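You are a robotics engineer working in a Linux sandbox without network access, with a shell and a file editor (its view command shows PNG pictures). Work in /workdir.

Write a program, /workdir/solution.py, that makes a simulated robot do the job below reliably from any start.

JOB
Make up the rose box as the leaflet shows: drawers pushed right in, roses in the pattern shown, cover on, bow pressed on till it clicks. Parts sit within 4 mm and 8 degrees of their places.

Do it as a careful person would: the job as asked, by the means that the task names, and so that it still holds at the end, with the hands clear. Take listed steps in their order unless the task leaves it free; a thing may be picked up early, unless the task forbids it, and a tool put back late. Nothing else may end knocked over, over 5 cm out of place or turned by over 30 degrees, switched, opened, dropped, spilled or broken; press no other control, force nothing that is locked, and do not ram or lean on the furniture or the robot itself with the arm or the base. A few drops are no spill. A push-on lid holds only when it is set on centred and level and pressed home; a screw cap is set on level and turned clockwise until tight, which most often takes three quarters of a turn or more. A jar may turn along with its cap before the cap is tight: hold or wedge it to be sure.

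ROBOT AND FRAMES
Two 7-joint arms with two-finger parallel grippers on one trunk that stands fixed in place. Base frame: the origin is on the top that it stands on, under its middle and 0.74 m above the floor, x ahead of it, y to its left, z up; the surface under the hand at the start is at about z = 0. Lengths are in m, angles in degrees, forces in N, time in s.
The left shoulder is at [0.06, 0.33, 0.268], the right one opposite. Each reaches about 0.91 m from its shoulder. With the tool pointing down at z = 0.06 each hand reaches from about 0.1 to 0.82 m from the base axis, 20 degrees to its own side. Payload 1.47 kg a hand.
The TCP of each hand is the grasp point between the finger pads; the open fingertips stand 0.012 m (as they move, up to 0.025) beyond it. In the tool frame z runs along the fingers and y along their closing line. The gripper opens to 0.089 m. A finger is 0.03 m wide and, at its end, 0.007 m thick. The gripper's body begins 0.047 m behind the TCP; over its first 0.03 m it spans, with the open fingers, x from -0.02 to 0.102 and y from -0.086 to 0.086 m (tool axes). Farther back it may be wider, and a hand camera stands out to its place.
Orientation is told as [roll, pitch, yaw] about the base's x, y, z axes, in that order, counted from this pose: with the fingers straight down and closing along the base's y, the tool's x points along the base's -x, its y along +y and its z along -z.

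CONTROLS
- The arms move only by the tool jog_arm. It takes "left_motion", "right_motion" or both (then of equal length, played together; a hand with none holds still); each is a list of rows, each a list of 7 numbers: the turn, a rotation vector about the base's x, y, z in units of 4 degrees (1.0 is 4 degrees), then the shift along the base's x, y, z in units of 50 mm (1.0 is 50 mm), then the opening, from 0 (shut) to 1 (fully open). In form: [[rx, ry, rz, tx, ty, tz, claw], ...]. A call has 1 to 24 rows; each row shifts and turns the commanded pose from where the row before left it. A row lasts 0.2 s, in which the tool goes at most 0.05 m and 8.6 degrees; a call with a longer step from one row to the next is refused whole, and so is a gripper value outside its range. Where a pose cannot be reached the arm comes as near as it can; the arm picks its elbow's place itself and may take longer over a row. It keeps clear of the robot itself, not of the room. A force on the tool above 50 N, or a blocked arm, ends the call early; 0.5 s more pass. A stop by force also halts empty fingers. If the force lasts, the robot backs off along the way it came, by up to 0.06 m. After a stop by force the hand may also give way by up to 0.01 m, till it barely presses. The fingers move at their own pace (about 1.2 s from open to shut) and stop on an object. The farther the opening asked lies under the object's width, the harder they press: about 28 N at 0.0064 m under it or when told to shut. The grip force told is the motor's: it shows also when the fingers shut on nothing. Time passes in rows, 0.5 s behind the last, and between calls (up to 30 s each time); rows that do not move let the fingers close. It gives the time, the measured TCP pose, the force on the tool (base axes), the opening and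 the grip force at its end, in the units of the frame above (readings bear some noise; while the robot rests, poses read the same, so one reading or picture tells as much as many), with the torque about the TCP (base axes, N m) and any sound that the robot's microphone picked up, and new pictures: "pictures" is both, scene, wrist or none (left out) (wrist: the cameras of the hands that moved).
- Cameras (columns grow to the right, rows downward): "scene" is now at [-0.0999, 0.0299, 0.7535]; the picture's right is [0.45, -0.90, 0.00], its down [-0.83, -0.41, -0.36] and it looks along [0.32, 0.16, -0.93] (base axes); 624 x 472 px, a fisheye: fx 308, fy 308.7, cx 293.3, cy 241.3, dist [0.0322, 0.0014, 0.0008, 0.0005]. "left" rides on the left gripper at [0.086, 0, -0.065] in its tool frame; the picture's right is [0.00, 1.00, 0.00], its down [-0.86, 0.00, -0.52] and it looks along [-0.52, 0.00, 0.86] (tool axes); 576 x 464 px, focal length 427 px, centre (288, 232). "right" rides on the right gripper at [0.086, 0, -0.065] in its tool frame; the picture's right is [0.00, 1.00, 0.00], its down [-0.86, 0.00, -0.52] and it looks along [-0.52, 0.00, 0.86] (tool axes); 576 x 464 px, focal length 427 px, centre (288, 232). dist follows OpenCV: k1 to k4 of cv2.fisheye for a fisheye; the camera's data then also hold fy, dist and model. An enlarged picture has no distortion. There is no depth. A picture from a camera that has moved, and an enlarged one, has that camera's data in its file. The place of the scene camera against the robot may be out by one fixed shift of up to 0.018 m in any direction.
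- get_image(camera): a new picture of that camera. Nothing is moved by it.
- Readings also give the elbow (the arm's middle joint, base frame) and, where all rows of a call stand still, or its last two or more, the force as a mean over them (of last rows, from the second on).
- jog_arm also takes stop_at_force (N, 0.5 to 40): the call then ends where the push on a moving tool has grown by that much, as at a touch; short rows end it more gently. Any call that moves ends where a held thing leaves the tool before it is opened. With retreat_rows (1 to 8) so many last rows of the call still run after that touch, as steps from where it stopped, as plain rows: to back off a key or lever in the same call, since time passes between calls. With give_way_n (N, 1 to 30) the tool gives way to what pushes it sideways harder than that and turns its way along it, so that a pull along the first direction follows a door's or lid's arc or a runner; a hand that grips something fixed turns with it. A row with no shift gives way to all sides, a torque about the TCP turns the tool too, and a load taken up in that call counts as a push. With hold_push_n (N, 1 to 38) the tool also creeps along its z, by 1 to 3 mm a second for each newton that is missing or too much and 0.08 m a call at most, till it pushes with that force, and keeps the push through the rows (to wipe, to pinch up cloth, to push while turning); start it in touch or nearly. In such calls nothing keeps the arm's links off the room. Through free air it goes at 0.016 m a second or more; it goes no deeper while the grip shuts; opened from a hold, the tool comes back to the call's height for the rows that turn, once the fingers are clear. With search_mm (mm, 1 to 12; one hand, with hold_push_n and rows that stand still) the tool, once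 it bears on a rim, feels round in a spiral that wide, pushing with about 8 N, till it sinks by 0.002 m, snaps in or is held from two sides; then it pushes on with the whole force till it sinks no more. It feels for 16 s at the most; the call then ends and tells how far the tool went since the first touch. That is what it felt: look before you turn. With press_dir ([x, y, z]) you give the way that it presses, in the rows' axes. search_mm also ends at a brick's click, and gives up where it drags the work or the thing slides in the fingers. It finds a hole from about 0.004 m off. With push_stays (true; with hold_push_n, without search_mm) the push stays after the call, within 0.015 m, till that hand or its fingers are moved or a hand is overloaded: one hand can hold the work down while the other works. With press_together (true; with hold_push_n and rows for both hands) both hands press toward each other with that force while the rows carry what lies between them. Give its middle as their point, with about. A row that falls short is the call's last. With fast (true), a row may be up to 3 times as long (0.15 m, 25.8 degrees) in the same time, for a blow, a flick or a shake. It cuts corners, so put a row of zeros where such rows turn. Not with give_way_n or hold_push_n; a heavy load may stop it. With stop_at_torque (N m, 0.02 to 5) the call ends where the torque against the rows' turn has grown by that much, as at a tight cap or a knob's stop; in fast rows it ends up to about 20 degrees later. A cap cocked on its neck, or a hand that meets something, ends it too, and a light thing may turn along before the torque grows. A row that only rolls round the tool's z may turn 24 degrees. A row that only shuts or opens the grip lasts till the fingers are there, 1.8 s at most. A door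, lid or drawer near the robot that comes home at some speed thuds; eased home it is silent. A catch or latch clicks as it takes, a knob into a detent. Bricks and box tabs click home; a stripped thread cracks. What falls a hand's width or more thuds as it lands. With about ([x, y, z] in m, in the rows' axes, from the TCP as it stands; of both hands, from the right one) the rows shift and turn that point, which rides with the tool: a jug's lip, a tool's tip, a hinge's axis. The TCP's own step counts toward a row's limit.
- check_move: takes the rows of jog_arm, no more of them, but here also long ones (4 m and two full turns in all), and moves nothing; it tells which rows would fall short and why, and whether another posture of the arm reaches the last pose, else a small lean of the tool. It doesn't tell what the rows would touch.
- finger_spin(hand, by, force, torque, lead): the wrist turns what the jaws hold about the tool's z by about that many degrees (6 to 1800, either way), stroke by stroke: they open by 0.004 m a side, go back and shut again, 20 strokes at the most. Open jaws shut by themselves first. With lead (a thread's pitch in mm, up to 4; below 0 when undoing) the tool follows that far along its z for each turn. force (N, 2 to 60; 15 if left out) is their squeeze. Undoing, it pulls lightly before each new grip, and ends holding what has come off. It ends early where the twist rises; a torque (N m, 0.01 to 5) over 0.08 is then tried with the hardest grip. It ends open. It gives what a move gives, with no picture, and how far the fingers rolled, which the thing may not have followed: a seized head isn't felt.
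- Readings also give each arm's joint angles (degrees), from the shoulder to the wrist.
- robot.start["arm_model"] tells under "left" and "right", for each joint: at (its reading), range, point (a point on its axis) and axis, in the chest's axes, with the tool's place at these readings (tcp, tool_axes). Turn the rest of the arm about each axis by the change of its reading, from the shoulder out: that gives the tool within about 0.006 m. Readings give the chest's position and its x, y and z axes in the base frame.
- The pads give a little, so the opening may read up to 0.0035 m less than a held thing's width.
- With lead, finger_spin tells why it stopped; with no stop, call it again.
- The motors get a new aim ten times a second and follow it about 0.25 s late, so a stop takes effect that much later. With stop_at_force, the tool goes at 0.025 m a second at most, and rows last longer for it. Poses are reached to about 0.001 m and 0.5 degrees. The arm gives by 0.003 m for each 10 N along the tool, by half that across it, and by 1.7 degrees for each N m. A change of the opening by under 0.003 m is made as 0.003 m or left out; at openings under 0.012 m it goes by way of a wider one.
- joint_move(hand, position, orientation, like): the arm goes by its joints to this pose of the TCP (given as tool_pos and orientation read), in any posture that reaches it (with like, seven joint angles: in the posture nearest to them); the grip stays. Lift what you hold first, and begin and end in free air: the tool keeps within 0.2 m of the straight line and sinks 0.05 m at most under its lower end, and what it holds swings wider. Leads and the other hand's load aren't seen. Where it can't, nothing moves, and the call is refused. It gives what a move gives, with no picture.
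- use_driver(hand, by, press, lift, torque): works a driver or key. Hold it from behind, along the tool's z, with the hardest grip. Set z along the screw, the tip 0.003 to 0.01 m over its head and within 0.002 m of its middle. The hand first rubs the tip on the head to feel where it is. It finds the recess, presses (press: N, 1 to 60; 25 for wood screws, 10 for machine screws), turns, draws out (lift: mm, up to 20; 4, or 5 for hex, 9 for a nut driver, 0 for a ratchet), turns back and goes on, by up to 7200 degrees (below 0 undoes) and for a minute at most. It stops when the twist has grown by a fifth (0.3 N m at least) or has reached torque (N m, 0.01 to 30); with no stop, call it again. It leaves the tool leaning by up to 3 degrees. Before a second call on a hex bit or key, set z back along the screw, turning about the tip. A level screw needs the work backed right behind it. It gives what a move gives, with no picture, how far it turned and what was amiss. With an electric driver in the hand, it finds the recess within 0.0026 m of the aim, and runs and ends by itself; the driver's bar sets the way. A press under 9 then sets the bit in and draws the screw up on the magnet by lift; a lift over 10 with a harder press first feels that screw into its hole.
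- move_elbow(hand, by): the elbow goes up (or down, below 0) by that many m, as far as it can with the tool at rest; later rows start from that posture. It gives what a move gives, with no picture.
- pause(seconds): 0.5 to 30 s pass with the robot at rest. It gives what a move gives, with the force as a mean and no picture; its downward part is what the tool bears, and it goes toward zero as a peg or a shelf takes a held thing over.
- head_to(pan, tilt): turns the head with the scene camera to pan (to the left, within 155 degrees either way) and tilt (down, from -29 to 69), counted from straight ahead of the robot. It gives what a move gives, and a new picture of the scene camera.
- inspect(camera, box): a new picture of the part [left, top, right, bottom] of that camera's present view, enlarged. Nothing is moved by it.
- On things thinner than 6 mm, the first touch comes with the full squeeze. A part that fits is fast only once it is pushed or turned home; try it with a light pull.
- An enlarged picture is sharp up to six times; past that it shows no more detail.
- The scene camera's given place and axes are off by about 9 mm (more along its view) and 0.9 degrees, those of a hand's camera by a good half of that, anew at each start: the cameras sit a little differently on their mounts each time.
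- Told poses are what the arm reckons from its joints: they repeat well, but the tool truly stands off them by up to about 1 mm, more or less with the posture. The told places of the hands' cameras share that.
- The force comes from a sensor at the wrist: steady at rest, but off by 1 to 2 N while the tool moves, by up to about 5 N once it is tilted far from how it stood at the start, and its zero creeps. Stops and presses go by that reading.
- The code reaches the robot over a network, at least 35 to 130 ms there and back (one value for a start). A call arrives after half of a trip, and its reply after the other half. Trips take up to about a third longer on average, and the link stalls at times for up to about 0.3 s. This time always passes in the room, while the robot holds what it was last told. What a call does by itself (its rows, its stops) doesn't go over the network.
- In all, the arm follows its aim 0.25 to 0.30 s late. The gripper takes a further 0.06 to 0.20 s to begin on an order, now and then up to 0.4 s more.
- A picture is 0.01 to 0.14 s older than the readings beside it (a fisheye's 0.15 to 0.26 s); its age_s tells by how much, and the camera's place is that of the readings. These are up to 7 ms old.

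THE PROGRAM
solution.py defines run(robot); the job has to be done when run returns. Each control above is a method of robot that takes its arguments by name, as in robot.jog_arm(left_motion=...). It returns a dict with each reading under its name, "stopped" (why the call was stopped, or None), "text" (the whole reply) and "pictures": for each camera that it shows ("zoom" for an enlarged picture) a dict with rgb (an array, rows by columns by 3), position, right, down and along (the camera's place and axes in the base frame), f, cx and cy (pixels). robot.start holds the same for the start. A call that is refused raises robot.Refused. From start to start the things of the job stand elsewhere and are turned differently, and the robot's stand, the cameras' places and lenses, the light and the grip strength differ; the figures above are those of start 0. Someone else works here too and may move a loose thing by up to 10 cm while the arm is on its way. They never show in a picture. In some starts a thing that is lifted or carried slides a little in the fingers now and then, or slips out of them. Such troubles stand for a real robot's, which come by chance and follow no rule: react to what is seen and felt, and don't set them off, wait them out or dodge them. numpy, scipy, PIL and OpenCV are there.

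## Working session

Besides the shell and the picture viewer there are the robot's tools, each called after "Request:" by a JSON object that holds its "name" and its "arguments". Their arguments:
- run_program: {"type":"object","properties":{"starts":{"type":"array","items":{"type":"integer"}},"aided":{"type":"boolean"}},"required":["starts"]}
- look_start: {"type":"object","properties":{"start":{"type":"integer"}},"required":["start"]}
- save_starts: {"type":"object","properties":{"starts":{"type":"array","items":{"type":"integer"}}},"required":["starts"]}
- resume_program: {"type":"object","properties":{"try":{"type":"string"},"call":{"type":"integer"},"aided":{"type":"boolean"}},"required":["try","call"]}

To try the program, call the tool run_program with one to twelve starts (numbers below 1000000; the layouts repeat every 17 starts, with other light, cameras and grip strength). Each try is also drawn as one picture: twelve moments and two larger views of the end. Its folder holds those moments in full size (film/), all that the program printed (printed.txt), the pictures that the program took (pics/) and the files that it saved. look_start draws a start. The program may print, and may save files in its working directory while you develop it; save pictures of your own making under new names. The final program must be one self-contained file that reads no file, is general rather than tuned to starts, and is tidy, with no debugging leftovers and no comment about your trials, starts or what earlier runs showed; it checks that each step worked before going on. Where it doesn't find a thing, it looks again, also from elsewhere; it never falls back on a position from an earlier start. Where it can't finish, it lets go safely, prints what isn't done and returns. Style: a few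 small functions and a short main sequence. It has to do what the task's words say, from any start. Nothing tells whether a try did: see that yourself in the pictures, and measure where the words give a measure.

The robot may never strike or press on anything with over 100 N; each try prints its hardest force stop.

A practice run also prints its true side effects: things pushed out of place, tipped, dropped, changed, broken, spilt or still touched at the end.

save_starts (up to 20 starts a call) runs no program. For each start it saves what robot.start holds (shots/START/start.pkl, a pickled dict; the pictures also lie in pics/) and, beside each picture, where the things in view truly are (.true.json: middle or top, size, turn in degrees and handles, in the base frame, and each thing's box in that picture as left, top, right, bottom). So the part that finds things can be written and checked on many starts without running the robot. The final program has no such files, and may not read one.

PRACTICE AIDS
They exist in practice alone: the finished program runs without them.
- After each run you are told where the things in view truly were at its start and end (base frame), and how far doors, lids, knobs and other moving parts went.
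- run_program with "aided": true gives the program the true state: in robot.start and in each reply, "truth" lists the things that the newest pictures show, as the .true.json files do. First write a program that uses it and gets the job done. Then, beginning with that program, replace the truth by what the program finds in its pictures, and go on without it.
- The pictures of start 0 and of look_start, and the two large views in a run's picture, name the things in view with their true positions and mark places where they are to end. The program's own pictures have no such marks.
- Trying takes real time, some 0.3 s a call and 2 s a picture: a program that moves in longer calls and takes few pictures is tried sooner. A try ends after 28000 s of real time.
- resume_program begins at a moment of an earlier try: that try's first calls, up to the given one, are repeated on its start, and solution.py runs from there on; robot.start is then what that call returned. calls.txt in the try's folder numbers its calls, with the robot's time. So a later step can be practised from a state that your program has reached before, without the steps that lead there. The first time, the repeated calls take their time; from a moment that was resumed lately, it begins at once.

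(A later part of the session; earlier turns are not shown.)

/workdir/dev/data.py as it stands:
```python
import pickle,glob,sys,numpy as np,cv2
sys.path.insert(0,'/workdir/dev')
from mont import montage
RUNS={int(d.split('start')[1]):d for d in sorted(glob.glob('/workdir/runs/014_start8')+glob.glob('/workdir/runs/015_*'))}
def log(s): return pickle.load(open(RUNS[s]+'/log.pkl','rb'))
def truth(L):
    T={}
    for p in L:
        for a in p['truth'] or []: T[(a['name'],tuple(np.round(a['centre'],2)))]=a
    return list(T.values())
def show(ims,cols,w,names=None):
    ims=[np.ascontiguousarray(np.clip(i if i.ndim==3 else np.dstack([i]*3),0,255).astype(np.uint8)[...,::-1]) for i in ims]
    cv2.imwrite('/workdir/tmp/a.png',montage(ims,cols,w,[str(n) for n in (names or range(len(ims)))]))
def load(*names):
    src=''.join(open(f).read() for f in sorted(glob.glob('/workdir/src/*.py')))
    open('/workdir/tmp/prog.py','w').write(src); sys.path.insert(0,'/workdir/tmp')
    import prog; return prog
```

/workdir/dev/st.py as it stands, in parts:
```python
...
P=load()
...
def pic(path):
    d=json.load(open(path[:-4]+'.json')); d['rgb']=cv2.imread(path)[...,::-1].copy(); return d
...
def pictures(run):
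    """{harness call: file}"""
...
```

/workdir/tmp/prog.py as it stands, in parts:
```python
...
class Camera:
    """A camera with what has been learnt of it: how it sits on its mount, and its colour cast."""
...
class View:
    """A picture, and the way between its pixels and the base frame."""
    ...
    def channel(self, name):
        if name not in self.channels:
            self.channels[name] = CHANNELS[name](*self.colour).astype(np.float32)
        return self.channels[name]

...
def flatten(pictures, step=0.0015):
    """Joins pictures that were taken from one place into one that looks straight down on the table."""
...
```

```bash
cd /workdir && cat src/16_things.py src/15_camera.py
```

```text
# ---------------------------------------------------------------- things

def disc(x, y, *rings):
    """Points on level circles, each given as (radius, z)."""
    circle = turn("Z", np.arange(0, 360, 15))[:, :, 0]
    return np.concatenate([radius * circle + [x, y, z] for radius, z in rings])


def slab(x, y, half, *heights):
    return np.array([[x + sx * half[0], y + sy * half[1], z] for sx in (-1, 1) for sy in (-1, 1) for z in heights])


def frame(channel, half, width, z):
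    """The four sides of a level rim."""
    return [(channel, slab(*s * way * (half - width), np.where(way, width, half), z)) for way in np.eye(2) for s in (-1, 1)]


def rose_shape(colour):
    return [("green", disc(0, 0, (0.002, -HEAD_TO_TIP), (0.0033, -0.044), (0.0033, -0.019))),
            ("green", disc(0, 0, (0.005, -0.02), (0.012, -0.016), (0.0152, -0.011))),
            (colour, disc(0, 0, (0.0155, -0.011), (0.0198, -0.001), (0.0195, 0.008), (0.012, HEAD_TO_TOP)))]


COLOURS = ("red", "white", "purple")
NAMES = {"drawer": "drawer", "cover": "cover", "bow": "bow", **{colour: colour + " rose" for colour in COLOURS}}
SHEET = turn("Y", 30.5) @ np.array([[0, 0, 1], [0, 1, 0], [1, 0, 0]])  # from (up the leaflet, to its left, 0)

# What each kind looks like: convex parts in its own axes, each with the channel that shows it.
SHAPES = {
    "box": [("foam", slab(0, 0, FOAM_HALF, RIM_Z, FOAM_Z))],
    "veiled box": [("dim", np.r_[slab(0, 0, FOAM_HALF, FOAM_Z), slab(0, 0, (0.09, 0.065), 0.1)])],
    "drawer": [("pink", disc(0, -0.0222, (0.018, 0.025))), ("lilac", disc(0, 0.0222, (0.018, 0.025))),
               *frame("cream", DRAWER_HALF, 0.0012, DRAWER_Z)],
    "cover": frame("copper", BOX_HALF - 0.0011, 0.0016, COVER_Z),
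    "peg": [("peg", disc(0, 0, (0.0062, PEG_Z - 0.003), (0.0062, PEG_Z - 0.001)))],
    "bow": [("yellow", disc(0, 0, (BOW_RADIUS, 0.001), (BOW_RADIUS - 0.002, 0.01)))],
    "rack": [("brown", slab(0, 0, RACK_HALF, 0, RACK_Z))],
    "leaflet": [("ink", part @ SHEET.T) for part in (
        slab(0.0425, -0.101, (0.0315, 0.041), 0), disc(0.048, 0.098, (0.036, 0)), disc(0.126, 0.147, (0.03, 0)),
        disc(0.125, 0.048, (0.028, 0)), slab(0.116, -0.052, (0.026, 0.049), 0))],
    **{colour: rose_shape(colour) for colour in COLOURS},
}

# What room each kind takes: blocks in its own axes, each as (middle, half sizes, radius).
BODIES = {
    "box": [((0, 0, 0), (*BOX_HALF, FOAM_Z), 0)],
    "drawer": [((0, 0, 0), (*DRAWER_HALF, DRAWER_Z), 0), ((0, -0.056, 0.015), (0, 0, 0), 0.007)],
    "cover": [((0, 0, 0), (*BOX_HALF, COVER_Z), 0), ((0, 0, 0.06), (0, 0, 0.007), 0.007)],
    "bow": [((0, 0, 0), (0.022, 0.022, 0), 0.013), ((0, 0, 0), (0, 0, 0.018), 0.012)],
    "rack": [((0, 0, 0), (*RACK_HALF, RACK_Z), 0)],
    "lane": [((0, 0, 0), (0.04, 0.064, DRAWER_Z), 0)],
    **dict.fromkeys(COLOURS, [((0, 0, 0), (0, 0, 0), HEAD_RADIUS), ((0, 0, -0.03), (0, 0, 0.012), 0.0035)]),
}

# How well a match must score in a close picture to count as the thing.
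LEAST_SCORE = {"rack": 0.25, "cover": 0.2, "drawer": 0.32, "bow": 0.45, "red": 0.5, "purple": 0.5, "white": 0.42}


@dataclass(eq=False)
class Thing:
    """Something on the table. Its place is the middle of its foot, or of its head for a rose."""
    kind: str
    pos: np.ndarray
    axes: np.ndarray = field(default_factory=lambda: np.eye(3))
    score: float = 0.0
    filled: set = field(default_factory=set)  # of the box: the seats that have their parts
    ajar: dict = field(default_factory=dict)  # of the box: by how much drawers still stand out of their seats

    yaw = property(lambda self: heading(self.axes[:, 0]))
    tilt = property(lambda self: np.degrees(np.arccos(self.axes[2, 2].clip(-1, 1))))
    is_rose = property(lambda self: self.kind in COLOURS)

    def place(self, points):
        return self.pos + np.asarray(points) @ self.axes.T

    def local(self, points):
        return (points - self.pos) @ self.axes

    def turned(self, angle):
        return replace(self, axes=turn("Z", angle) @ self.axes)

    def moved(self, shift):
        return replace(self, pos=self.pos + shift)

    def carried(self, pos, axes):
        """The thing, given in the axes of a pose, in the base frame."""
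        return replace(self, pos=pos + axes @ self.pos, axes=axes @ self.axes)

    def seen_from(self, pos, axes):
        """The thing in the axes of a pose."""
        return self.carried(-pos @ axes, axes.T)

    def seat(self, number):
        """The part that belongs in one of the box's seats, as it sits there."""
        return Thing(SEATS[number][0], self.place(SEATS[number][1]), self.axes)

    def contents(self):
        return [self.seat(number) for number in self.filled]

    def open_seats(self, seats):
        return [number for number in seats if number not in self.filled]

    def parts(self):
        if COVER in self.filled:
            return Thing("veiled box", self.pos, self.axes).parts() + self.seat(COVER).parts()
        heads = [(None, part.parts()[-1][1]) for part in self.contents() if part.is_rose]
        return [(channel, self.place(points)) for channel, points in SHAPES[self.kind]] + heads

    def channels(self):
        return {channel for channel, _ in self.parts() if channel}

    def solids(self):
        if self.kind == "leaflet":
            return [Block(self.place(SHEET @ [0.148, 0, 0]), (0.15, 0.207, 0.002), self.axes @ SHEET)]
        berth = 0.007 if self.is_rose and self.pos[2] < 0.05 else 0  # a loose rose topples or rolls at a touch
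        own = [Block(self.place(middle), half, self.axes, radius + berth) for middle, half, radius in BODIES[self.kind]]
        return own + [solid for part in self.contents() for solid in part.solids()[:1 if part.is_rose else 2]]

    def balls(self):
        """The thing itself as balls, kept off the level it stands on."""
        if self.is_rose:
            return placed(np.array([[0, 0, 0, HEAD_RADIUS - 0.003], [0, 0, -0.035, 0.003]]), self.pos, self.axes)
        (_, half, radius), *others = BODIES[self.kind]
        plan = lattice(np.add(half[:2], radius) - 0.008, 0.025)
        levels = [np.c_[plan + z * UP, np.full(len(plan), 0.008)] for z in np.arange(0.016, max(half[2], 0.02), 0.027)]
        return placed(np.vstack(levels + [[*middle, radius] for middle, _, radius in others if middle[2]]),
                      self.pos, self.axes)


# ---------------------------------------------------------------- finding things in pictures

def edges(image):
    """Positive just inside the bright parts of an image, negative just outside."""
    return -cv2.Laplacian(cv2.GaussianBlur(image, (0, 0), 1.5), cv2.CV_32F)


def draw(view, thing, z, count, step):
    """How a thing would look on a level grid round it, for each of its channels."""
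    images = {channel: np.zeros((2 * (2 * count + 1),) * 2, np.uint8) for channel in thing.channels()}
    toward = view.eye - thing.pos
    for channel, points in sorted(thing.parts(), key=lambda part: (part[0] is None, part[1].mean(0) @ toward)):
        cells = 2 * ((view.onto(points, z) - thing.pos)[:, 1::-1] / step + count) + 0.5
        hull = cv2.convexHull(np.round(16 * cells).astype(np.int32))
        for name, image in images.items():
            cv2.fillConvexPoly(image, hull, 255 * (name == channel), cv2.LINE_8, 4)
    return {name: cv2.resize(image / np.float32(255), None, fx=0.5, fy=0.5, interpolation=cv2.INTER_AREA)
            for name, image in images.items()}


def search(views, guesses, reach, step, count=1):
    """Slides the guesses for a thing over the views by up to reach, and gives the best matches.

    The guesses share their x and y. A match scores 1 if all its outline is there.
    """
    first = guesses[0]
    points = np.concatenate([points for guess in guesses for _, points in guess.parts()])
    z, span = points[:, 2].mean(), int(reach / step) + 1
    size = int(max(abs(view.onto(points, z) - first.pos)[:, :2].max() for view in views) / step) + 6
    grid = square(at_height(first.pos, z), span + size, step)
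    seen = [cv2.erode(view.sample("seen", grid), np.ones((5, 5))) for view in views]
    maps = [{name: edges(view.sample(name, grid)) * mask for name in first.channels()}
            for view, mask in zip(views, seen)]
    scores, weights = np.zeros((len(guesses), 2 * span + 1, 2 * span + 1), np.float32), np.zeros(len(guesses))
    for (i, guess), (view, shown) in product(enumerate(guesses), zip(views, maps)):
        for name, image in draw(view, guess, z, size, step).items():
            scores[i] += cv2.matchTemplate(shown[name], image, cv2.TM_CCORR)
            weights[i] += (edges(image) * image).sum()
    shifts = square(np.zeros(3), span, step)
    odds = np.array([0.85 if 100 < guess.tilt < 170 else 1 for guess in guesses])  # a rose seldom rests on its rim
    scores *= (odds / np.sqrt(weights * weights.mean()))[:, None, None].astype(np.float32)
    best, matches = scores.max(0), []
    for _ in range(count):
        row, column = np.array(np.unravel_index(best[1:-1, 1:-1].argmax(), (2 * span - 1,) * 2)) + 1
        i = scores[:, row, column].argmax()
        between = [np.clip((high - low) / max(2 * (2 * middle - low - high), 1e-6), -0.5, 0.5) for low, middle, high in
                   (scores[i, row - 1:row + 2, column], scores[i, row, column - 1:column + 2])]
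        matches.append(replace(guesses[i].moved(shifts[row, column] + step * np.r_[between, 0]),
                               score=float(scores[i, row, column] * np.sqrt(weights.mean() / weights[i]))))
        best[norm(shifts - shifts[row, column]) < 0.03] = -1
    return matches


def find(view, thing, reach, yaws, count=1):
    """The best matches for a thing, at any of the yaws and anywhere within reach."""
    return search([view], [thing.turned(yaw) for yaw in yaws], reach, 0.003, count)


def refine(views, thing, reach=0.025):
    """A thing's place and yaw, from a guess that is within a few degrees."""
    spread = np.arange(-6, 7) * {"bow": 0, "peg": 0, "drawer": 3}.get(thing.kind, 1)
    rough = search(views, [thing.turned(angle) for angle in np.unique(spread)], reach, 0.002)[0]
    fine = search(views, [rough.turned(angle) for angle in np.unique(spread / 5)], 0.004, 0.0008)[0]
    return replace(fine, score=rough.score)


def rose_poses(colour, place, floor, step=20):
    """A rose that stands at a place, with its stem in the floor if that is raised, and tipped ones."""
    tipped = [(tilt, way) for tilt in (80, 135) for way in range(0, 360, step)] + [(180, 0)]
    return [Thing(colour, at_height(place, max(floor - STEM, 0) + HEAD_TO_TIP))] + [
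        Thing(colour, at_height(place, floor + 0.019), turn("ZY", way, tilt)) for tilt, way in tipped]


def refine_rose(views, rose, floor):
    """A rose's colour, place and tilt, from a guess at its place; floor(place) is the height under it."""
    rose = search(views, rose_poses(rose.kind, rose.pos, floor(rose.pos)), 0.028, 0.002)[0]
    shares = {colour: np.mean([view.sample(colour, square(rose.pos, 4, 0.004)) for view in views])
              for colour in ("red", "purple")}
    colour = max(shares, key=shares.get) if max(shares.values()) > 0.15 else "white"
    rough = search(views, rose_poses(colour, rose.pos, floor(rose.pos)), 0.015, 0.002)[0]
    nods = [0] if rough.tilt < 1 else [0, 11] if rough.tilt < 100 else range(-24, 25, 12)
    turns = [0] if rough.tilt < 1 else np.arange(-3, 4) * (4 if rough.tilt < 170 else 26)
    guesses = [replace(rough, axes=turn("Z", angle) @ rough.axes @ turn("Y", nod))
               for angle, nod in product(turns, nods)]
    return replace(search(views, guesses, 0.005, 0.0013)[0], score=rough.score)


def find_holes(view, box):
    """The holes of the foam that show empty, as {number: place}."""
    found = {}
    for number, hole in enumerate(box.place(HOLES)):
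        grid = square(hole - 0.0015 * UP, 44, 0.0005)
        light = view.sample("light", grid)
        foam = view.sample("foam", grid) * view.sample("seen", grid) > 0.5
        if foam.mean() < 0.25:
            continue
        labels, count = ndimage.label(light < 0.55 * np.median(light[foam]))
        for blob in (labels == label for label in range(1, count + 1)):
            if not 130 < blob.sum() < 480:
                continue
            middle = grid[blob].mean(0)
            away = norm(grid - middle)
            ring = (away > 0.0065) & (away < 0.008)
            if norm(middle - hole) < 0.014 and away[blob].max() < 0.0068 and foam[ring].mean() > 0.7:
                found[number] = middle
    return found


def fit_to_holes(box, holes):
    """The box moved onto its holes as found; they set its yaw too where they lie far enough apart."""
    model, found = box.place(HOLES[list(holes)]), np.array(list(holes.values()))
    a, b = (points[:, 0] - points[:, 0].mean() + 1j * (points[:, 1] - points[:, 1].mean()) for points in (model, found))
    box = box.turned(np.angle((b * a.conj()).sum(), deg=True) if abs(a).max() > 0.04 else 0)
    return box.moved(at_height((found - box.place(HOLES[list(holes)])).mean(0), 0))


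def fit_mount(camera, misses, extras=0):
    """Sets a camera's mount, and gives some extra unknowns, so that misses(extras) in pixels are least."""
    def errors(x):
        camera.mount = x[:7]
        return np.r_[np.ravel(misses(x[7:])), 0.4 * x[:7] / np.repeat([0.01, 0.005, 0.006], [3, 3, 1])]

    x = optimize.least_squares(errors, np.r_[camera.mount, np.zeros(extras)], loss="soft_l1", x_scale=0.01).x
    camera.mount = x[:7]
    return x[7:]


def calibrate(camera, sightings, box):
    """Makes a hand camera's sightings (view, hole numbers, pixels) of the box agree; gives the box."""
    def posed(x):
        return box.moved(at_height(x, 0)).turned(np.degrees(x[2]))

    return posed(fit_mount(camera, lambda x: np.concatenate(
        [view.pixels(posed(x).place(HOLES[numbers] - 0.0015 * UP)) - pixels for view, numbers, pixels in sightings]), 3))


def align(view, things):
    """Makes the scene camera show things at the places where the hands' cameras have found them."""
    pairs = [(thing, search([view], [thing], 0.035, 0.002)[0]) for thing in things]
    pairs = [(thing.pos, view.pixels(match.pos)) for thing, match in pairs if match.score > 0.3]
    fit_mount(view.camera, lambda _: [view.pixels(place) - pixel for place, pixel in pairs])


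def slot_evidence(view, box):
    """Above 0 if the box's front shows dark slots, below 0 if it shows a plain wall, else 0."""
    def light(x, half):
        patch = box.place([[[x + u, -BOX_HALF[1], z] for u in np.linspace(-half, half, 9)] for z in (0.026, 0.03, 0.033)])
        return np.median(view.sample("light", patch)) if view.sample("seen", patch).mean() > 0.7 else np.nan

    if unit(view.eye - box.place([0, -BOX_HALF[1], 0.03])) @ -box.axes[:, 1] < 0.24:
        return 0.0
    return float(np.nan_to_num(0.82 - np.mean([light(x, 0.022) for x in SLOTS_X]) / light(0, 0.014)).clip(-0.3, 0.3))


def find_stem_tip(view, rose):
    """The end of a held rose's stem, taken to lie a stem's length from the head; None if it doesn't show."""
    ahead = rose.place([0, 0, -0.034])
    ray = unit(ahead - view.eye)
    along = unit(np.cross(np.cross(ray, -rose.axes[:, 2]), ray))
    cells = square(np.zeros(3), 70, 0.0004)
    grid = ahead + cells[..., :1] * along + cells[..., 1:2] * np.cross(ray, along)
    green = cv2.morphologyEx(np.uint8(view.sample("green", grid) > 0.4), cv2.MORPH_OPEN, np.ones((4, 4)))
    labels, count = ndimage.label(green)
    sizes = np.bincount(labels[:, 45:96].ravel(), minlength=count + 1)[1:]
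    if not count or sizes.max() < 60:
        return None
    stem = grid[labels == sizes.argmax() + 1]
    lengths = stem @ along
    ray = unit(stem[lengths > lengths.max() - 0.003].mean(0) - view.eye)
    near = (rose.pos - view.eye) @ ray
    square_miss = norm(rose.pos - view.eye) ** 2 - near ** 2
    return view.eye + ray * (near + np.sqrt(max((HEAD_TO_TIP - 0.001) ** 2 - square_miss, 0)))


# ---------------------------------------------------------------- pictures

def ramp(value, none, full):
    return ((value - none) / (full - none)).clip(0, 1)


def texture(light):
    """How much fine detail there is round each pixel."""
    level = np.log(light + 0.04)
    detail = cv2.GaussianBlur(abs(level - cv2.GaussianBlur(level, (0, 0), 2)), (0, 0), 1.5)
    return cv2.erode(cv2.dilate(detail, np.ones((3, 3))), np.ones((9, 9)))


# How much a pixel looks like something, from its log red/green (a), log blue/green (b) and lightness.
CHANNELS = {
    "light": lambda a, b, light: light,
    "red": lambda a, b, light: ramp(a - abs(b), 0.35, 0.6),
    "purple": lambda a, b, light: ramp(b, 0.2, 0.4) * ramp(a, 0, 0.1) * ramp(light, 0.6, 0.45),
    "white": lambda a, b, light: (ramp(np.hypot(a, 0.7 * b), 0.26, 0.17) * (0.6 + 0.4 * ramp(light, 0.85, 0.6))
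                                  * ramp(light, 0.05, 0.09) * ramp(texture(light), 0.006, 0.014)
                                  * ramp(-a - 0.5 * b, 0.15, 0.07)),
    "green": lambda a, b, light: ramp(-a - b, 0.45, 0.65) * ramp(-a, 0.1, 0.2),
    "foam": lambda a, b, light: ramp(-a - 0.5 * b, 0.05, 0.17) * ramp(light, 0.8, 0.6),
    "yellow": lambda a, b, light: ramp(-b - a, 0.17, 0.33) * ramp(-b, 0.28, 0.42) * ramp(a, -0.1, 0),
    "pink": lambda a, b, light: ramp(a, 0.12, 0.22) * ramp(b, 0, 0.08) * ramp(a - b, 0, 0.08) * ramp(light, 0.2, 0.3),
    "lilac": lambda a, b, light: ramp(b - a, 0, 0.08) * ramp(b, 0.1, 0.2) * ramp(light, 0.2, 0.3) * ramp(a, 0, 0.05),
    "peg": lambda a, b, light: ramp(abs(a - 0.44), 0.2, 0.1) * ramp(abs(b - 0.15), 0.15, 0.08) * ramp(light, 0.3, 0.4),
    "copper": lambda a, b, light: ramp(a - b, 0, 0.4),
    "brown": lambda a, b, light: ramp(a - b, 0.3, 0.45) * ramp(-b, 0.12, 0.22),
    "wall": lambda a, b, light: ramp(a - b, 0.1, 0.22),
    "cream": lambda a, b, light: ramp(light, 0.35, 0.8),
    "dim": lambda a, b, light: ramp(light, 0.72, 0.45),
    "ink": lambda a, b, light: ramp(light, 0.8, 0.55),
    "other": lambda a, b, light: np.maximum(ramp(texture(light), 0.01, 0.03), ramp(light, 0.45, 0.35)),
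}


def square(middle, count, step):
    """A level grid of points round the middle: rows go along x, columns along y."""
    offsets = np.arange(-count, count + 1) * step
    return middle + np.stack(np.broadcast_arrays(offsets[:, None], offsets[None], 0.0), -1)


class Camera:
    """A camera with what has been learnt of it: how it sits on its mount, and its colour cast."""

    def __init__(self):
        self.mount = np.zeros(7)  # turn (radians) and shift in its own axes, share of focal length
        self.casts = []

    def white(self, rgb):
        """The table's colour in a picture: the bright part of it, with the cast of the first pictures."""
        pixels = rgb[::6, ::6].reshape(-1, 3)
        low, high = np.percentile(pixels[:, 1], [72, 94])
        bright = np.median(pixels[(pixels[:, 1] >= low) & (pixels[:, 1] <= high)], axis=0)
        self.casts.append(bright)
        usual = np.median(self.casts[:9], axis=0)
        return usual * max(bright[1] / usual[1], 0.85)


class View:
    """A picture, and the way between its pixels and the base frame."""

    def __init__(self, camera, picture):
        self.camera, self.picture = camera, picture
        rgb = cv2.GaussianBlur(np.asarray(picture["rgb"], np.float32), (0, 0), 0.8)
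        rgb /= camera.white(rgb)
        red, green, blue = np.log(rgb + 0.04).transpose(2, 0, 1)
        self.colour = red - green, blue - green, rgb.mean(2)
        self.channels = {"seen": (np.asarray(picture["rgb"]).max(2) > 0).astype(np.float32)}
        self.channels["seen"] = cv2.morphologyEx(self.channels["seen"], cv2.MORPH_CLOSE, np.ones((9, 9)))
        self.centre = np.array([picture["cx"], picture["cy"]])
        self.told_axes = np.array([picture["right"], picture["down"], picture["along"]], float).T

    eye = property(lambda self: self.picture["position"] + self.told_axes @ self.camera.mount[3:6])
    axes = property(lambda self: self.told_axes @ Rotation.from_rotvec(self.camera.mount[:3]).as_matrix())
    focal = property(lambda self: self.picture["f"] * (1 + self.camera.mount[6]))

    def pixels(self, points):
        local = (points - self.eye) @ self.axes
        return self.centre + self.focal * local[..., :2] / local[..., 2:].clip(1e-3)

    def rays(self, pixels):
        flat = (np.asarray(pixels, float) - self.centre) / self.focal
        return unit(np.concatenate([flat, np.ones_like(flat[..., :1])], -1) @ self.axes.T)

    def onto(self, points, z):
        """Where the points appear on a level plane."""
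        return self.eye + (points - self.eye) * (z - self.eye[2]) / (points - self.eye)[..., 2:]

    def channel(self, name):
        if name not in self.channels:
            self.channels[name] = CHANNELS[name](*self.colour).astype(np.float32)
        return self.channels[name]

    def sample(self, name, points):
        """A channel's values at a grid of points."""
        border = cv2.BORDER_CONSTANT if name == "seen" else cv2.BORDER_REPLICATE
        where = self.pixels(points).clip(-9, 9999).astype(np.float32)
        return cv2.remap(self.channel(name), where, None, cv2.INTER_LINEAR, borderMode=border)

    def outline(self, points):
        return cv2.convexHull(self.pixels(points).clip(-9999, 9999).astype(np.int32))

    def shows(self, point, radius):
        """Whether the picture holds all of a level disc."""
        return self.sample("seen", square(point, 4, radius / 4)).mean() > 0.9

    def hide(self, balls):
        """Marks what lies behind the hull of some balls as not seen."""
        balls = balls[(balls[:, :3] - self.eye) @ self.axes[:, 2] > balls[:, 3]]
        if len(balls):
            rim = turn("Z", np.arange(0, 360, 30))[:, :, 0] @ self.axes.T
            points = balls[:, None, :3] + (1.15 * balls[:, None, 3:] + 0.002) * rim
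            cv2.fillConvexPoly(self.channels["seen"], self.outline(points.reshape(-1, 3)), 0)

    def without(self, things, margin):
        """The same view with some things marked as not seen."""
        view = copy(self)
        view.channels = {**self.channels, "seen": self.channels["seen"].copy()}
        for thing in things:
            view.hide(np.concatenate([solid.corners() for solid in thing.solids()]) + [0, 0, 0, margin])
        return view


def flatten(pictures, step=0.0015):
    """Joins pictures that were taken from one place into one that looks straight down on the table."""
    grid = square(np.array([0.38, 0.22, 0]), int(0.82 / step), step)
    grid = grid[abs(grid[:, 0, 0] - 0.4) < 0.47]
    rgb, nearest = np.zeros(grid.shape, np.uint8), np.ones(grid.shape[:2])
    for picture in pictures:
        view = View(Camera(), picture)
        pixels = view.pixels(grid).astype(np.float32)
        off = abs(2 * pixels / picture["rgb"].shape[1::-1] - 1).max(-1) + 0.01
        rgb[off < nearest] = cv2.remap(picture["rgb"], pixels, None, cv2.INTER_LINEAR)[off < nearest]
        nearest = np.minimum(nearest, off)
    row, column = (view.eye - grid[0, 0])[:2] / step
    return dict(rgb=rgb, position=view.eye, right=(0, 1, 0), down=(1, 0, 0), along=(0, 0, -1),
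                f=view.eye[2] / step, cx=column, cy=row)
```

```bash
cd /workdir && cat dev/st.py dev/lg.sh dev/sub.py dev/ed.py dev/ps.py dev/why.py dev/rp.py; ls runs | tail -12; ls runs/030_start7
```

```text
import sys,pickle,json,glob,numpy as np,cv2
sys.path.insert(0,'/workdir/dev')
from data import load,show
P=load()
P._say=print; P._fmt=lambda l:[t.kind for t in l]; P._err=lambda t:t.kind
def state(f):
    b=pickle.load(open(f,'rb'))
    for k,v in dict(move=None,failed=[]).items(): b.table.__dict__.setdefault(k,v)
    for t in b.table.things+b.table.reserved+[a.held for a in b.arms if a.held]: t.__dict__.setdefault('ajar',{})
    return b
def plot(b,extra=(),scale=1):
    t=b.table; g=t.grid
    im=np.full(g.shape,255,np.uint8); im[~t.known]=(190,190,190); im[t.clutter]=(0,0,0)
    col={'box':(0,150,0),'drawer':(255,0,255),'cover':(0,150,255),'bow':(220,200,0),'rack':(140,80,0),'red':(255,0,0),'white':(100,200,200),'purple':(120,0,200),'leaflet':(255,150,150),'lane':(0,255,0)}
    for w in t.walls+P.STAND: im[w.distance(g+[0,0,0.02])<0]=(120,120,120)
    for th in list(t.things)+list(extra):
        for z in (0.01,0.05,0.1)[:3 if th.kind=='leaflet' else 2]:
            im[P.clearance(np.insert(g+[0,0,z],3,0.003,-1),th.solids())<0]=col[th.kind]
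    return im[75:240][::-1,::-1]
def pic(path):
    d=json.load(open(path[:-4]+'.json')); d['rgb']=cv2.imread(path)[...,::-1].copy(); return d
import re
def rundir(run): return glob.glob(f'/workdir/runs/{run}*')[0]
def official(run,n):
    """number in calls.txt of harness call n"""
    return n-sum(int(m.group(1))<=n for m in re.finditer(r'\[(\d+) \d+s\] REFUSED',open(rundir(run)+'/log.txt').read()))
def pictures(run):
    """{harness call: file}"""
    d=rundir(run); log=open(d+'/log.txt').read()
    ref={int(m.group(1)) for m in re.finditer(r'\[(\d+) \d+s\] REFUSED',log)}
    fs=[f for f in sorted(glob.glob(d+'/pics/*.png'),key=lambda f:int(f.split('/')[-1].split('_')[0])) if not f.split('/')[-1].startswith('000')]
    if glob.glob(d+'/shots.txt'): return dict(zip(map(int,open(d+'/shots.txt').read().split()),fs[-len(open(d+'/shots.txt').read().split()):]))
    out={}; n=0
    for l in open(d+'/calls.txt').read().strip().split('\n'):
        n+=1
        while n in ref: n+=1
        if l.split()[-1] in('get_image','inspect','head_to'): out[n]=fs[len(out)]
    return out
def last_state(run,n):
    fs=[f for f in glob.glob(rundir(run)+'/state_*.pkl') if int(f.split('state_')[1].split('_')[0])<=n]
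    return state(max(fs,key=lambda f:(int(f.split('state_')[1].split('_')[0]),'fetch' in f,'surveyed' in f)))
def moves(run):
    f=open(rundir(run)+'/moves.pkl','rb'); out=[]
    try:
        while 1: out.append(pickle.load(f))
    except EOFError: return out
def view_at(run,n):
    """bench state and masked view of the newest picture at harness call n"""
    ps=pictures(run); k=max(k for k in ps if k<=n); b=last_state(run,k)
    for m in moves(run):
        if m['n']<=k: b.arms[0].readings.update(m['r'])
    arm=[a for a in b.arms if a.side in ps[k]][0]; v=P.View(arm.camera,pic(ps[k])); P.hide_robot(v,b.arms); return b,arm,v
def overlay(v,things,im=None):
    im=v.picture['rgb'].copy() if im is None else im
    for t in things:
        for ch,pts in t.parts(): cv2.polylines(im,[v.outline(pts)],True,(0,255,0),1)
    return im
if __name__=='__main__':
    bs=[state(f) for f in sys.argv[1:]]
    show([plot(b) for b in bs],min(len(bs),2),600,[f.split('/')[1] for f in sys.argv[1:]])
#!/bin/bash
# lg.sh RUN from to [pattern to drop]
awk -F'[][ ]' -v a=${2:-0} -v b=${3:-99999} '$2>=a && $2<=b' /workdir/runs/$1*/log.txt | grep -v "${4:-REFUSED\|drawers at\|restore_room\| tip \| depth \| nest }" | cut -c1-175
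def sub(f,a,b):
    import glob
    f=glob.glob(f'/workdir/src/{f}*')[0] if '/' not in f else f
    s=open(f).read(); assert a in s,(f,a); open(f,'w').write(s.replace(a,b,1))
def cut(f,a,b,new):
    """replace from the start of a up to (not including) b"""
    import glob
    f=glob.glob(f'/workdir/src/{f}*')[0] if '/' not in f else f
    s=open(f).read(); i=s.index(a); j=s.index(b,i+1) if b else len(s); open(f,'w').write(s[:i]+new+s[j:])
from sub import *
sub('15','''ramp(np.hypot(a, 0.7 * b), 0.26, 0.17) * ramp(light, 0.85, 0.6)
''','''ramp(np.hypot(a, 0.7 * b), 0.26, 0.17) * ramp(light, 1.2, 0.6).clip(0.6)
''')
sub('15','ramp(light, 1.2, 0.6).clip(0.6)','(0.6 + 0.4 * ramp(light, 0.85, 0.6))')
sub('16','''    scores /= np.sqrt(weights * weights.mean())[:, None, None].astype(np.float32)''','''    odds = np.array([0.85 if 100 < guess.tilt < 170 else 1 for guess in guesses])  # a rose seldom rests on its rim
    scores *= (odds / np.sqrt(weights * weights.mean()))[:, None, None].astype(np.float32)''')
sub('16','''    nods = [0] if rough.tilt < 1 else np.arange(-2, 3) * (12 if rough.tilt > 100 else 0)''','''    nods = [0] if rough.tilt < 1 else [0, 11] if rough.tilt < 100 else range(-24, 25, 12)''')
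sub('16','product(turns, np.unique(nods))','product(turns, nods)')
"""ps.py RUN cols width n..."""
from st import *
ps=pictures(sys.argv[1]); ks=[max(k for k in ps if k<=int(n)) for n in sys.argv[4:]]
show([pic(ps[k])['rgb'] for k in ks],int(sys.argv[2]),int(sys.argv[3]),ks)
from st import *
def explain(move,ignore):
    t=move.arm.table; solids=t.solids(ignore)
    if not all(P.norm(pos - P.SHOULDER[move.arm.side]) < 0.88 for pos,_ in move.poses): return np.inf,'far'
    c=P.closeness(move,solids)
    if c+move.cost>=P.WORST_COST:
        hands=[P.hand_with(move.gap, move.held)] * max(len(move.poses) - 1, 1) + [P.hand_balls(move.gap)]
        balls=np.concatenate([P.placed(h,*p) for h,p in zip(hands,move.poses)])
        obs={'table':(balls[:,2]-balls[:,3]+0.003).min(),'wall':P.clearance(balls,t.walls).min(),'stand':P.clearance(balls,P.STAND).min()}
        for th in t.things:
            if th not in ignore: obs[th.kind]=min(obs.get(th.kind,1),P.clearance(balls,th.solids()).min())
        k=min(obs,key=obs.get); return np.inf,(k if obs[k]<0.003 else 'clutter')
    for i,p in enumerate(move.poses):
        q=P.inverse(move.arm.side,*p)
        if not len(q): return np.inf,f'ik{i}'
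        if not np.isfinite(move.arm.posture_cost(q,solids).min()):
            return np.inf,f'links{i}'+('W' if np.isfinite(move.arm.posture_cost(q,[s for s in solids if s not in t.walls]).min()) else '')
    pc=move.arm.choose_postures(move,solids)
    return move.cost+c+pc,('ok' if move.cost+c+pc<P.WORST_COST else 'drift' if not np.isfinite(pc) else 'dear')
from collections import Counter
def summary(moves,ignore):
    r=[explain(m,ignore) for m in moves]
    return (round(min(x[0] for x in r),1),dict(Counter(x[1] for x in r))) if r else None
def why(b,th,seats=None):
    seats=seats or P.seats_for(th,b.table.box.open_seats(range(16)))[:1]
    for arm in b.arms:
        for c,held in P.holds(th):
            tk=summary(P.take_moves(arm,held,th),[th])
            st_=summary([m for s in seats for m in P.seat_moves(arm,held,s)],[th]) if tk else None
            if tk and (np.isfinite(tk[0]) or '-v' in sys.argv and st_): print(arm.side[0],round(np.degrees(np.arctan2(held.axes[0,2],-held.axes[2,2]))),'take',float(tk[0]),tk[1],'seat',st_ and float(st_[0]))
if __name__=='__main__':
    run,n=sys.argv[1].split(':'); b=last_state(run,int(n)); xy=np.array(eval(sys.argv[2]))
    th=min(b.table.things,key=lambda t:P.norm(t.pos[:2]-xy)); print(th.kind,th.pos.round(3),round(th.tilt),round(P.heading(th.axes[:,2 if th.is_rose else 0])))
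    why(b,th)
"""rp.py RUN statefile code [trace,fns]: replays recorded replies to the present code"""
from st import *
class Refused(Exception): pass
class Fake:
    Refused=Refused
    def __init__(s,run,n):
        s.n=n; s.m={m['n']:m for m in moves(run)}; s.p=pictures(run)
        s.ref={int(m.group(1)) for m in re.finditer(r'\[(\d+) \d+s\] REFUSED',open(rundir(run)+'/log.txt').read())}
    def __getattr__(s,name):
        def g(**k):
            s.n+=1
            if s.n in s.ref: raise Refused()
            if name in('get_image','inspect','head_to'):
                if s.n not in s.p: print('DIVERGED',s.n,name); raise SystemExit
                p=pic(s.p[s.n]); p={k:(np.array(v) if isinstance(v,list) else v) for k,v in p.items()}
                return dict(pictures={k:p for k in('left','right','scene','zoom')})
            m=s.m.get(s.n)
            if not m or m['name']!=name or ('position' in k and P.norm(np.subtract(k['position'],m['k']['position']))>0.01): print('DIVERGED',s.n,name); raise SystemExit
            return dict(m['r'],text='')
        return g
def fmt(a):
    if isinstance(a,P.Thing): return f'{a.kind}({a.pos[0]:.3f},{a.pos[1]:.3f},{a.pos[2]:.3f} y{a.yaw:.0f} t{a.tilt:.0f} s{a.score:.2f})'
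    if isinstance(a,(list,tuple)): return '['+' '.join(map(fmt,a))+']'
    if isinstance(a,P.View): return 'v'
    return str(a) if isinstance(a,(int,str,bool,float,type(None))) else ''
def trace(name,R):
    f=getattr(P,name)
    def g(*a,**k):
        r=f(*a,**k); print(R.n,name,*[fmt(b) for b in a],'->',fmt(r)); return r
    setattr(P,name,g)
def setup(run,tag,traces=()):
    b=state(glob.glob(rundir(run)+f'/state_{tag}*.pkl')[0]); R=Fake(run,int(tag.split('_')[0]))
    for o in (b,*b.arms): o.robot=R
    for t in traces: trace(t,R)
    return b
if __name__=='__main__':
    bench=setup(sys.argv[1],sys.argv[2],sys.argv[4].split(',') if len(sys.argv)>4 else ())
    exec(sys.argv[3],{**vars(P),'bench':bench})
028_start0
028_start1
028_start5
028_start9
029_start0
029_start4
029_start6
029_start9
030_start4
030_start6
030_start7
030_start8
calls.txt
film
film.png
log.txt
moves.pkl
pics
printed.txt
shots.txt
solution.py
state_0_survey.pkl
state_105_fetch.pkl
state_140_fetch.pkl
state_140_restore_room.pkl
state_140_survey.pkl
state_198_fetch.pkl
state_198_restore_room.pkl
state_198_surveyed.pkl
state_199_survey.pkl
state_241_fetch.pkl
state_241_restore_room.pkl
state_241_survey.pkl
state_241_surveyed.pkl
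state_276_fetch.pkl
state_276_restore_room.pkl
state_276_survey.pkl
state_276_surveyed.pkl
state_314_fetch.pkl
state_314_restore_room.pkl
state_314_surveyed.pkl
state_55_make_room.pkl
state_55_surveyed.pkl
state_69_fetch.pkl
surveys.txt
```

```bash
cd /workdir && dev/lg.sh 030_start7 0 400 | head -70; tail -8 runs/030_start7/printed.txt | cut -c1-300; cat runs/030_start7/surveys.txt | cut -c1-900 | head -3
```

```text
[55 107s] surveyed walls [0.71, 0.48] missing {'purple': 4, 'red': 4, 'white': 4} real 83s
[55 107s] == make_room real 83 cpu 17
[55 107s] room 4.4 [0. 0. 0.] [cover(0.225,0.109,0.000 y-9 s0.53)<0.2,0.8 -0.4>] left 1
[55 107s] set aside cover(0.225,0.109,0.000 y-9 s0.53)<0.2,0.8 -0.4> left [0.11 0.15 0.  ] 3.9 3.6
[60 127s] hover cover(0.225,0.108,0.000 y-10 s0.48)<0.2,0.4 -0.8> [ 0.0002 -0.0006  0.    ] 0.81
[69 146s] == fetch [12 13] real 116 cpu 22
[69 146s] plan drawer(0.484,0.237,0.000 y169 s0.63)<-0.3,-0.2 -0.6> left 13 2.7 180
[77 160s] hover drawer(0.484,0.237,0.000 y169 s0.67)<-0.5,-0.4 -0.6> [-0.0002 -0.      0.    ] 0.52
[85 173s] check_box 0.0015 0.26
[95 191s] drawer out 0.0623 -0.0037
[105 210s] drawer out -0.0005 -0.0006
[105 210s] == fetch [12] real 160 cpu 24
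[105 210s] plan drawer(0.427,0.078,0.000 y-174 s0.59)<-0.2,0.7 0.4> left 12 4.9 180
[111 215s] hover drawer(0.427,0.078,0.000 y-174 s0.74)<0.2,0.4 0.4> [-0.0003  0.0004  0.    ] 0.53
[118 227s] check_box 0.0005 0.81
[128 249s] drawer out 0.052 0.0039
[140 278s] drawer out -0.0004 0.0021
[140 278s] == fetch [0 1 2 3] real 212 cpu 26
[140 278s] TROUBLE no red rose is to be seen | fetch:1941 < complete:1970 < assemble:1983
[198 376s] surveyed walls [0.71, 0.48] missing {'purple': 4, 'red': 4, 'white': 4} real 279s
[198 376s] == fetch [0 1 2 3] real 279 cpu 37
[198 376s] TROUBLE no red rose is to be seen | fetch:1941 < complete:1970 < assemble:1983
[241 451s] surveyed walls [0.71, 0.48] missing {'purple': 4, 'red': 4, 'white': 4} real 334s
[241 451s] == fetch [0 1 2 3] real 334 cpu 48
[241 451s] TROUBLE no red rose is to be seen | fetch:1941 < complete:1970 < assemble:1983
[276 516s] surveyed walls [0.71, 0.48] missing {'purple': 4, 'red': 4, 'white': 4} real 381s
[276 516s] == fetch [0 1 2 3] real 381 cpu 57
[276 516s] TROUBLE no red rose is to be seen | fetch:1941 < complete:1970 < assemble:1983
[314 588s] surveyed walls [0.71, 0.48] missing {'purple': 4, 'red': 4, 'white': 4} real 434s
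[314 588s] == fetch [0 1 2 3] real 434 cpu 68
[314 588s] TROUBLE no red rose is to be seen | fetch:1941 < complete:1970 < assemble:1983
[317 594s] END real 437s cpu 68s
Looking again: no red rose is to be seen.
Looking again: no red rose is to be seen.
Looking again: no red rose is to be seen.
Looking again: no red rose is to be seen.
Looking again: no red rose is to be seen.
Not done: back row, middle row, front row, cover, bow.
[317] END real 437s cpu 68s
box(0.296,0.344,0.000 y11 s0.76)<-0.1,-0.1 -0.5> leaflet(0.547,0.382,0.000 y8 s0.26) cover(0.225,0.109,0.000 y-9 s0.53)<0.2,0.8 -0.4> drawer(0.484,0.237,0.000 y169 s0.63)<-0.3,-0.2 -0.6> drawer(0.427,0.078,0.000 y-174 s0.59)<-0.2,0.7 0.4> bow(0.474,0.384,0.000 y0 s0.80)<-0.7,-0.4> rack(0.266,-0.263,0.000 y-0 s0.30)<-68.5,-816.0 89.8>
box(0.286,0.379,0.000 y10 s0.88)<0.1,0.6 -0.6> leaflet(0.546,0.402,0.000 y-4 s0.33) rack(0.263,-0.368,0.000 y3 s0.29)<-72.9,-924.8 -88.4> cover(0.109,0.150,0.000 y0 s0.59)<-0.8,0.2 0.0> bow(0.475,0.384,0.000 y0 s0.77)<-0.3,0.1>
box(0.286,0.378,0.000 y10 s0.86)<0.2,0.4 -0.6> leaflet(0.549,0.398,0.000 y0 s0.34) rack(0.263,-0.368,0.000 y3 s0.28)<-72.7,-925.1 -88.4> cover(0.109,0.150,0.000 y0 s0.57)<-0.9,-0.0 0.0> bow(0.475,0.384,0.000 y0 s0.77)<-0.3,-0.1>
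```

View /workdir/runs/030_start7/film.png

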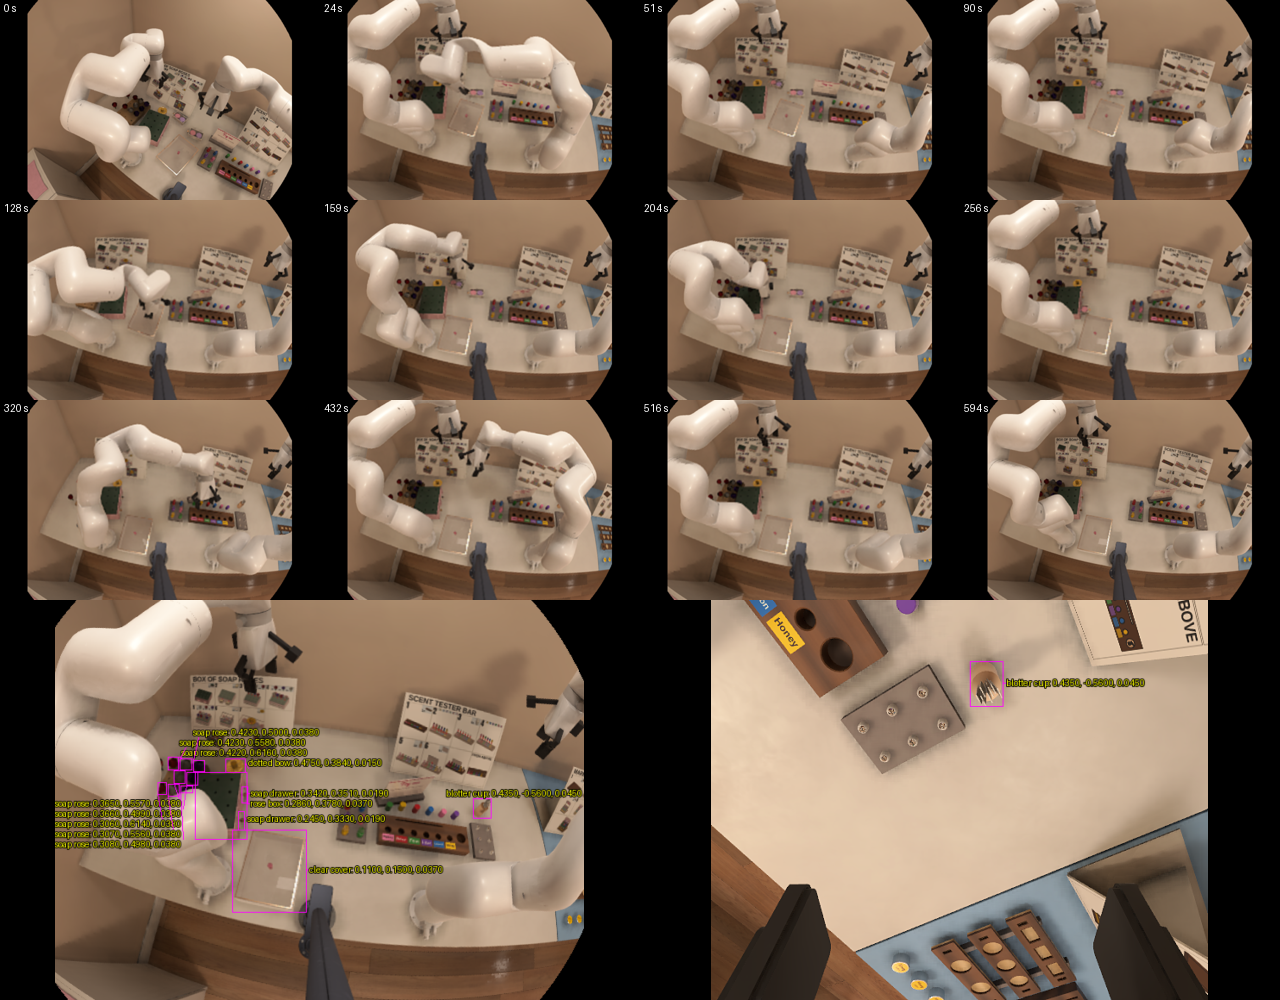

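```bash
cd /workdir && cat > tmp/t1.py <<'E'
import sys; sys.path.insert(0,'/workdir/dev')
from st import *
run='030_start7'
ps=pictures(run)
ks=[k for k in ps if 'zoom' in ps[k]]
print(ks)
ims=[]
for i in (0,3):
    tiles=[pic(ps[k]) for k in ks[i:i+3]]
    tiles=[{k:(np.array(v) if isinstance(v,list) else v) for k,v in p.items()} for p in tiles]
    f=P.flatten(tiles); v=P.View(P.Camera(),f)
    ims.append(f['rgb'][::-1,::-1])
    if i==0: ims.append(np.repeat((v.channel('wall')*255).astype(np.uint8)[::-1,::-1,None],3,2))
show(ims,1,1000)
E
python3 tmp/t1.py; head -c 600 runs/030_start7/calls.txt
```

```text
[5, 6, 7, 145, 146, 147, 203, 204, 205, 245, 246, 247, 280, 281, 282]
1 1.8 s joint_move
2 5.2 s joint_move
3 9.2 s joint_move
4 10.6 s head_to
5 10.6 s inspect
6 10.7 s inspect
7 10.8 s inspect
8 13.3 s joint_move
9 14.4 s joint_move
10 17.3 s joint_move
11 21.6 s joint_move
12 21.6 s get_image
13 24.0 s joint_move
14 26.8 s joint_move
15 26.9 s get_image
16 28.6 s joint_move
17 31.0 s joint_move
18 38.3 s joint_move
19 38.3 s get_image
20 43.5 s joint_move
21 43.6 s get_image
22 45.4 s joint_move
23 45.4 s get_image
24 47.5 s joint_move
25 47.5 s get_image
26 51.4 s joint_move
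27 53.8 s joint_move
28 53.9 s get_image
29 57.2 s joint_move
30 57.3 s get_image
31
```

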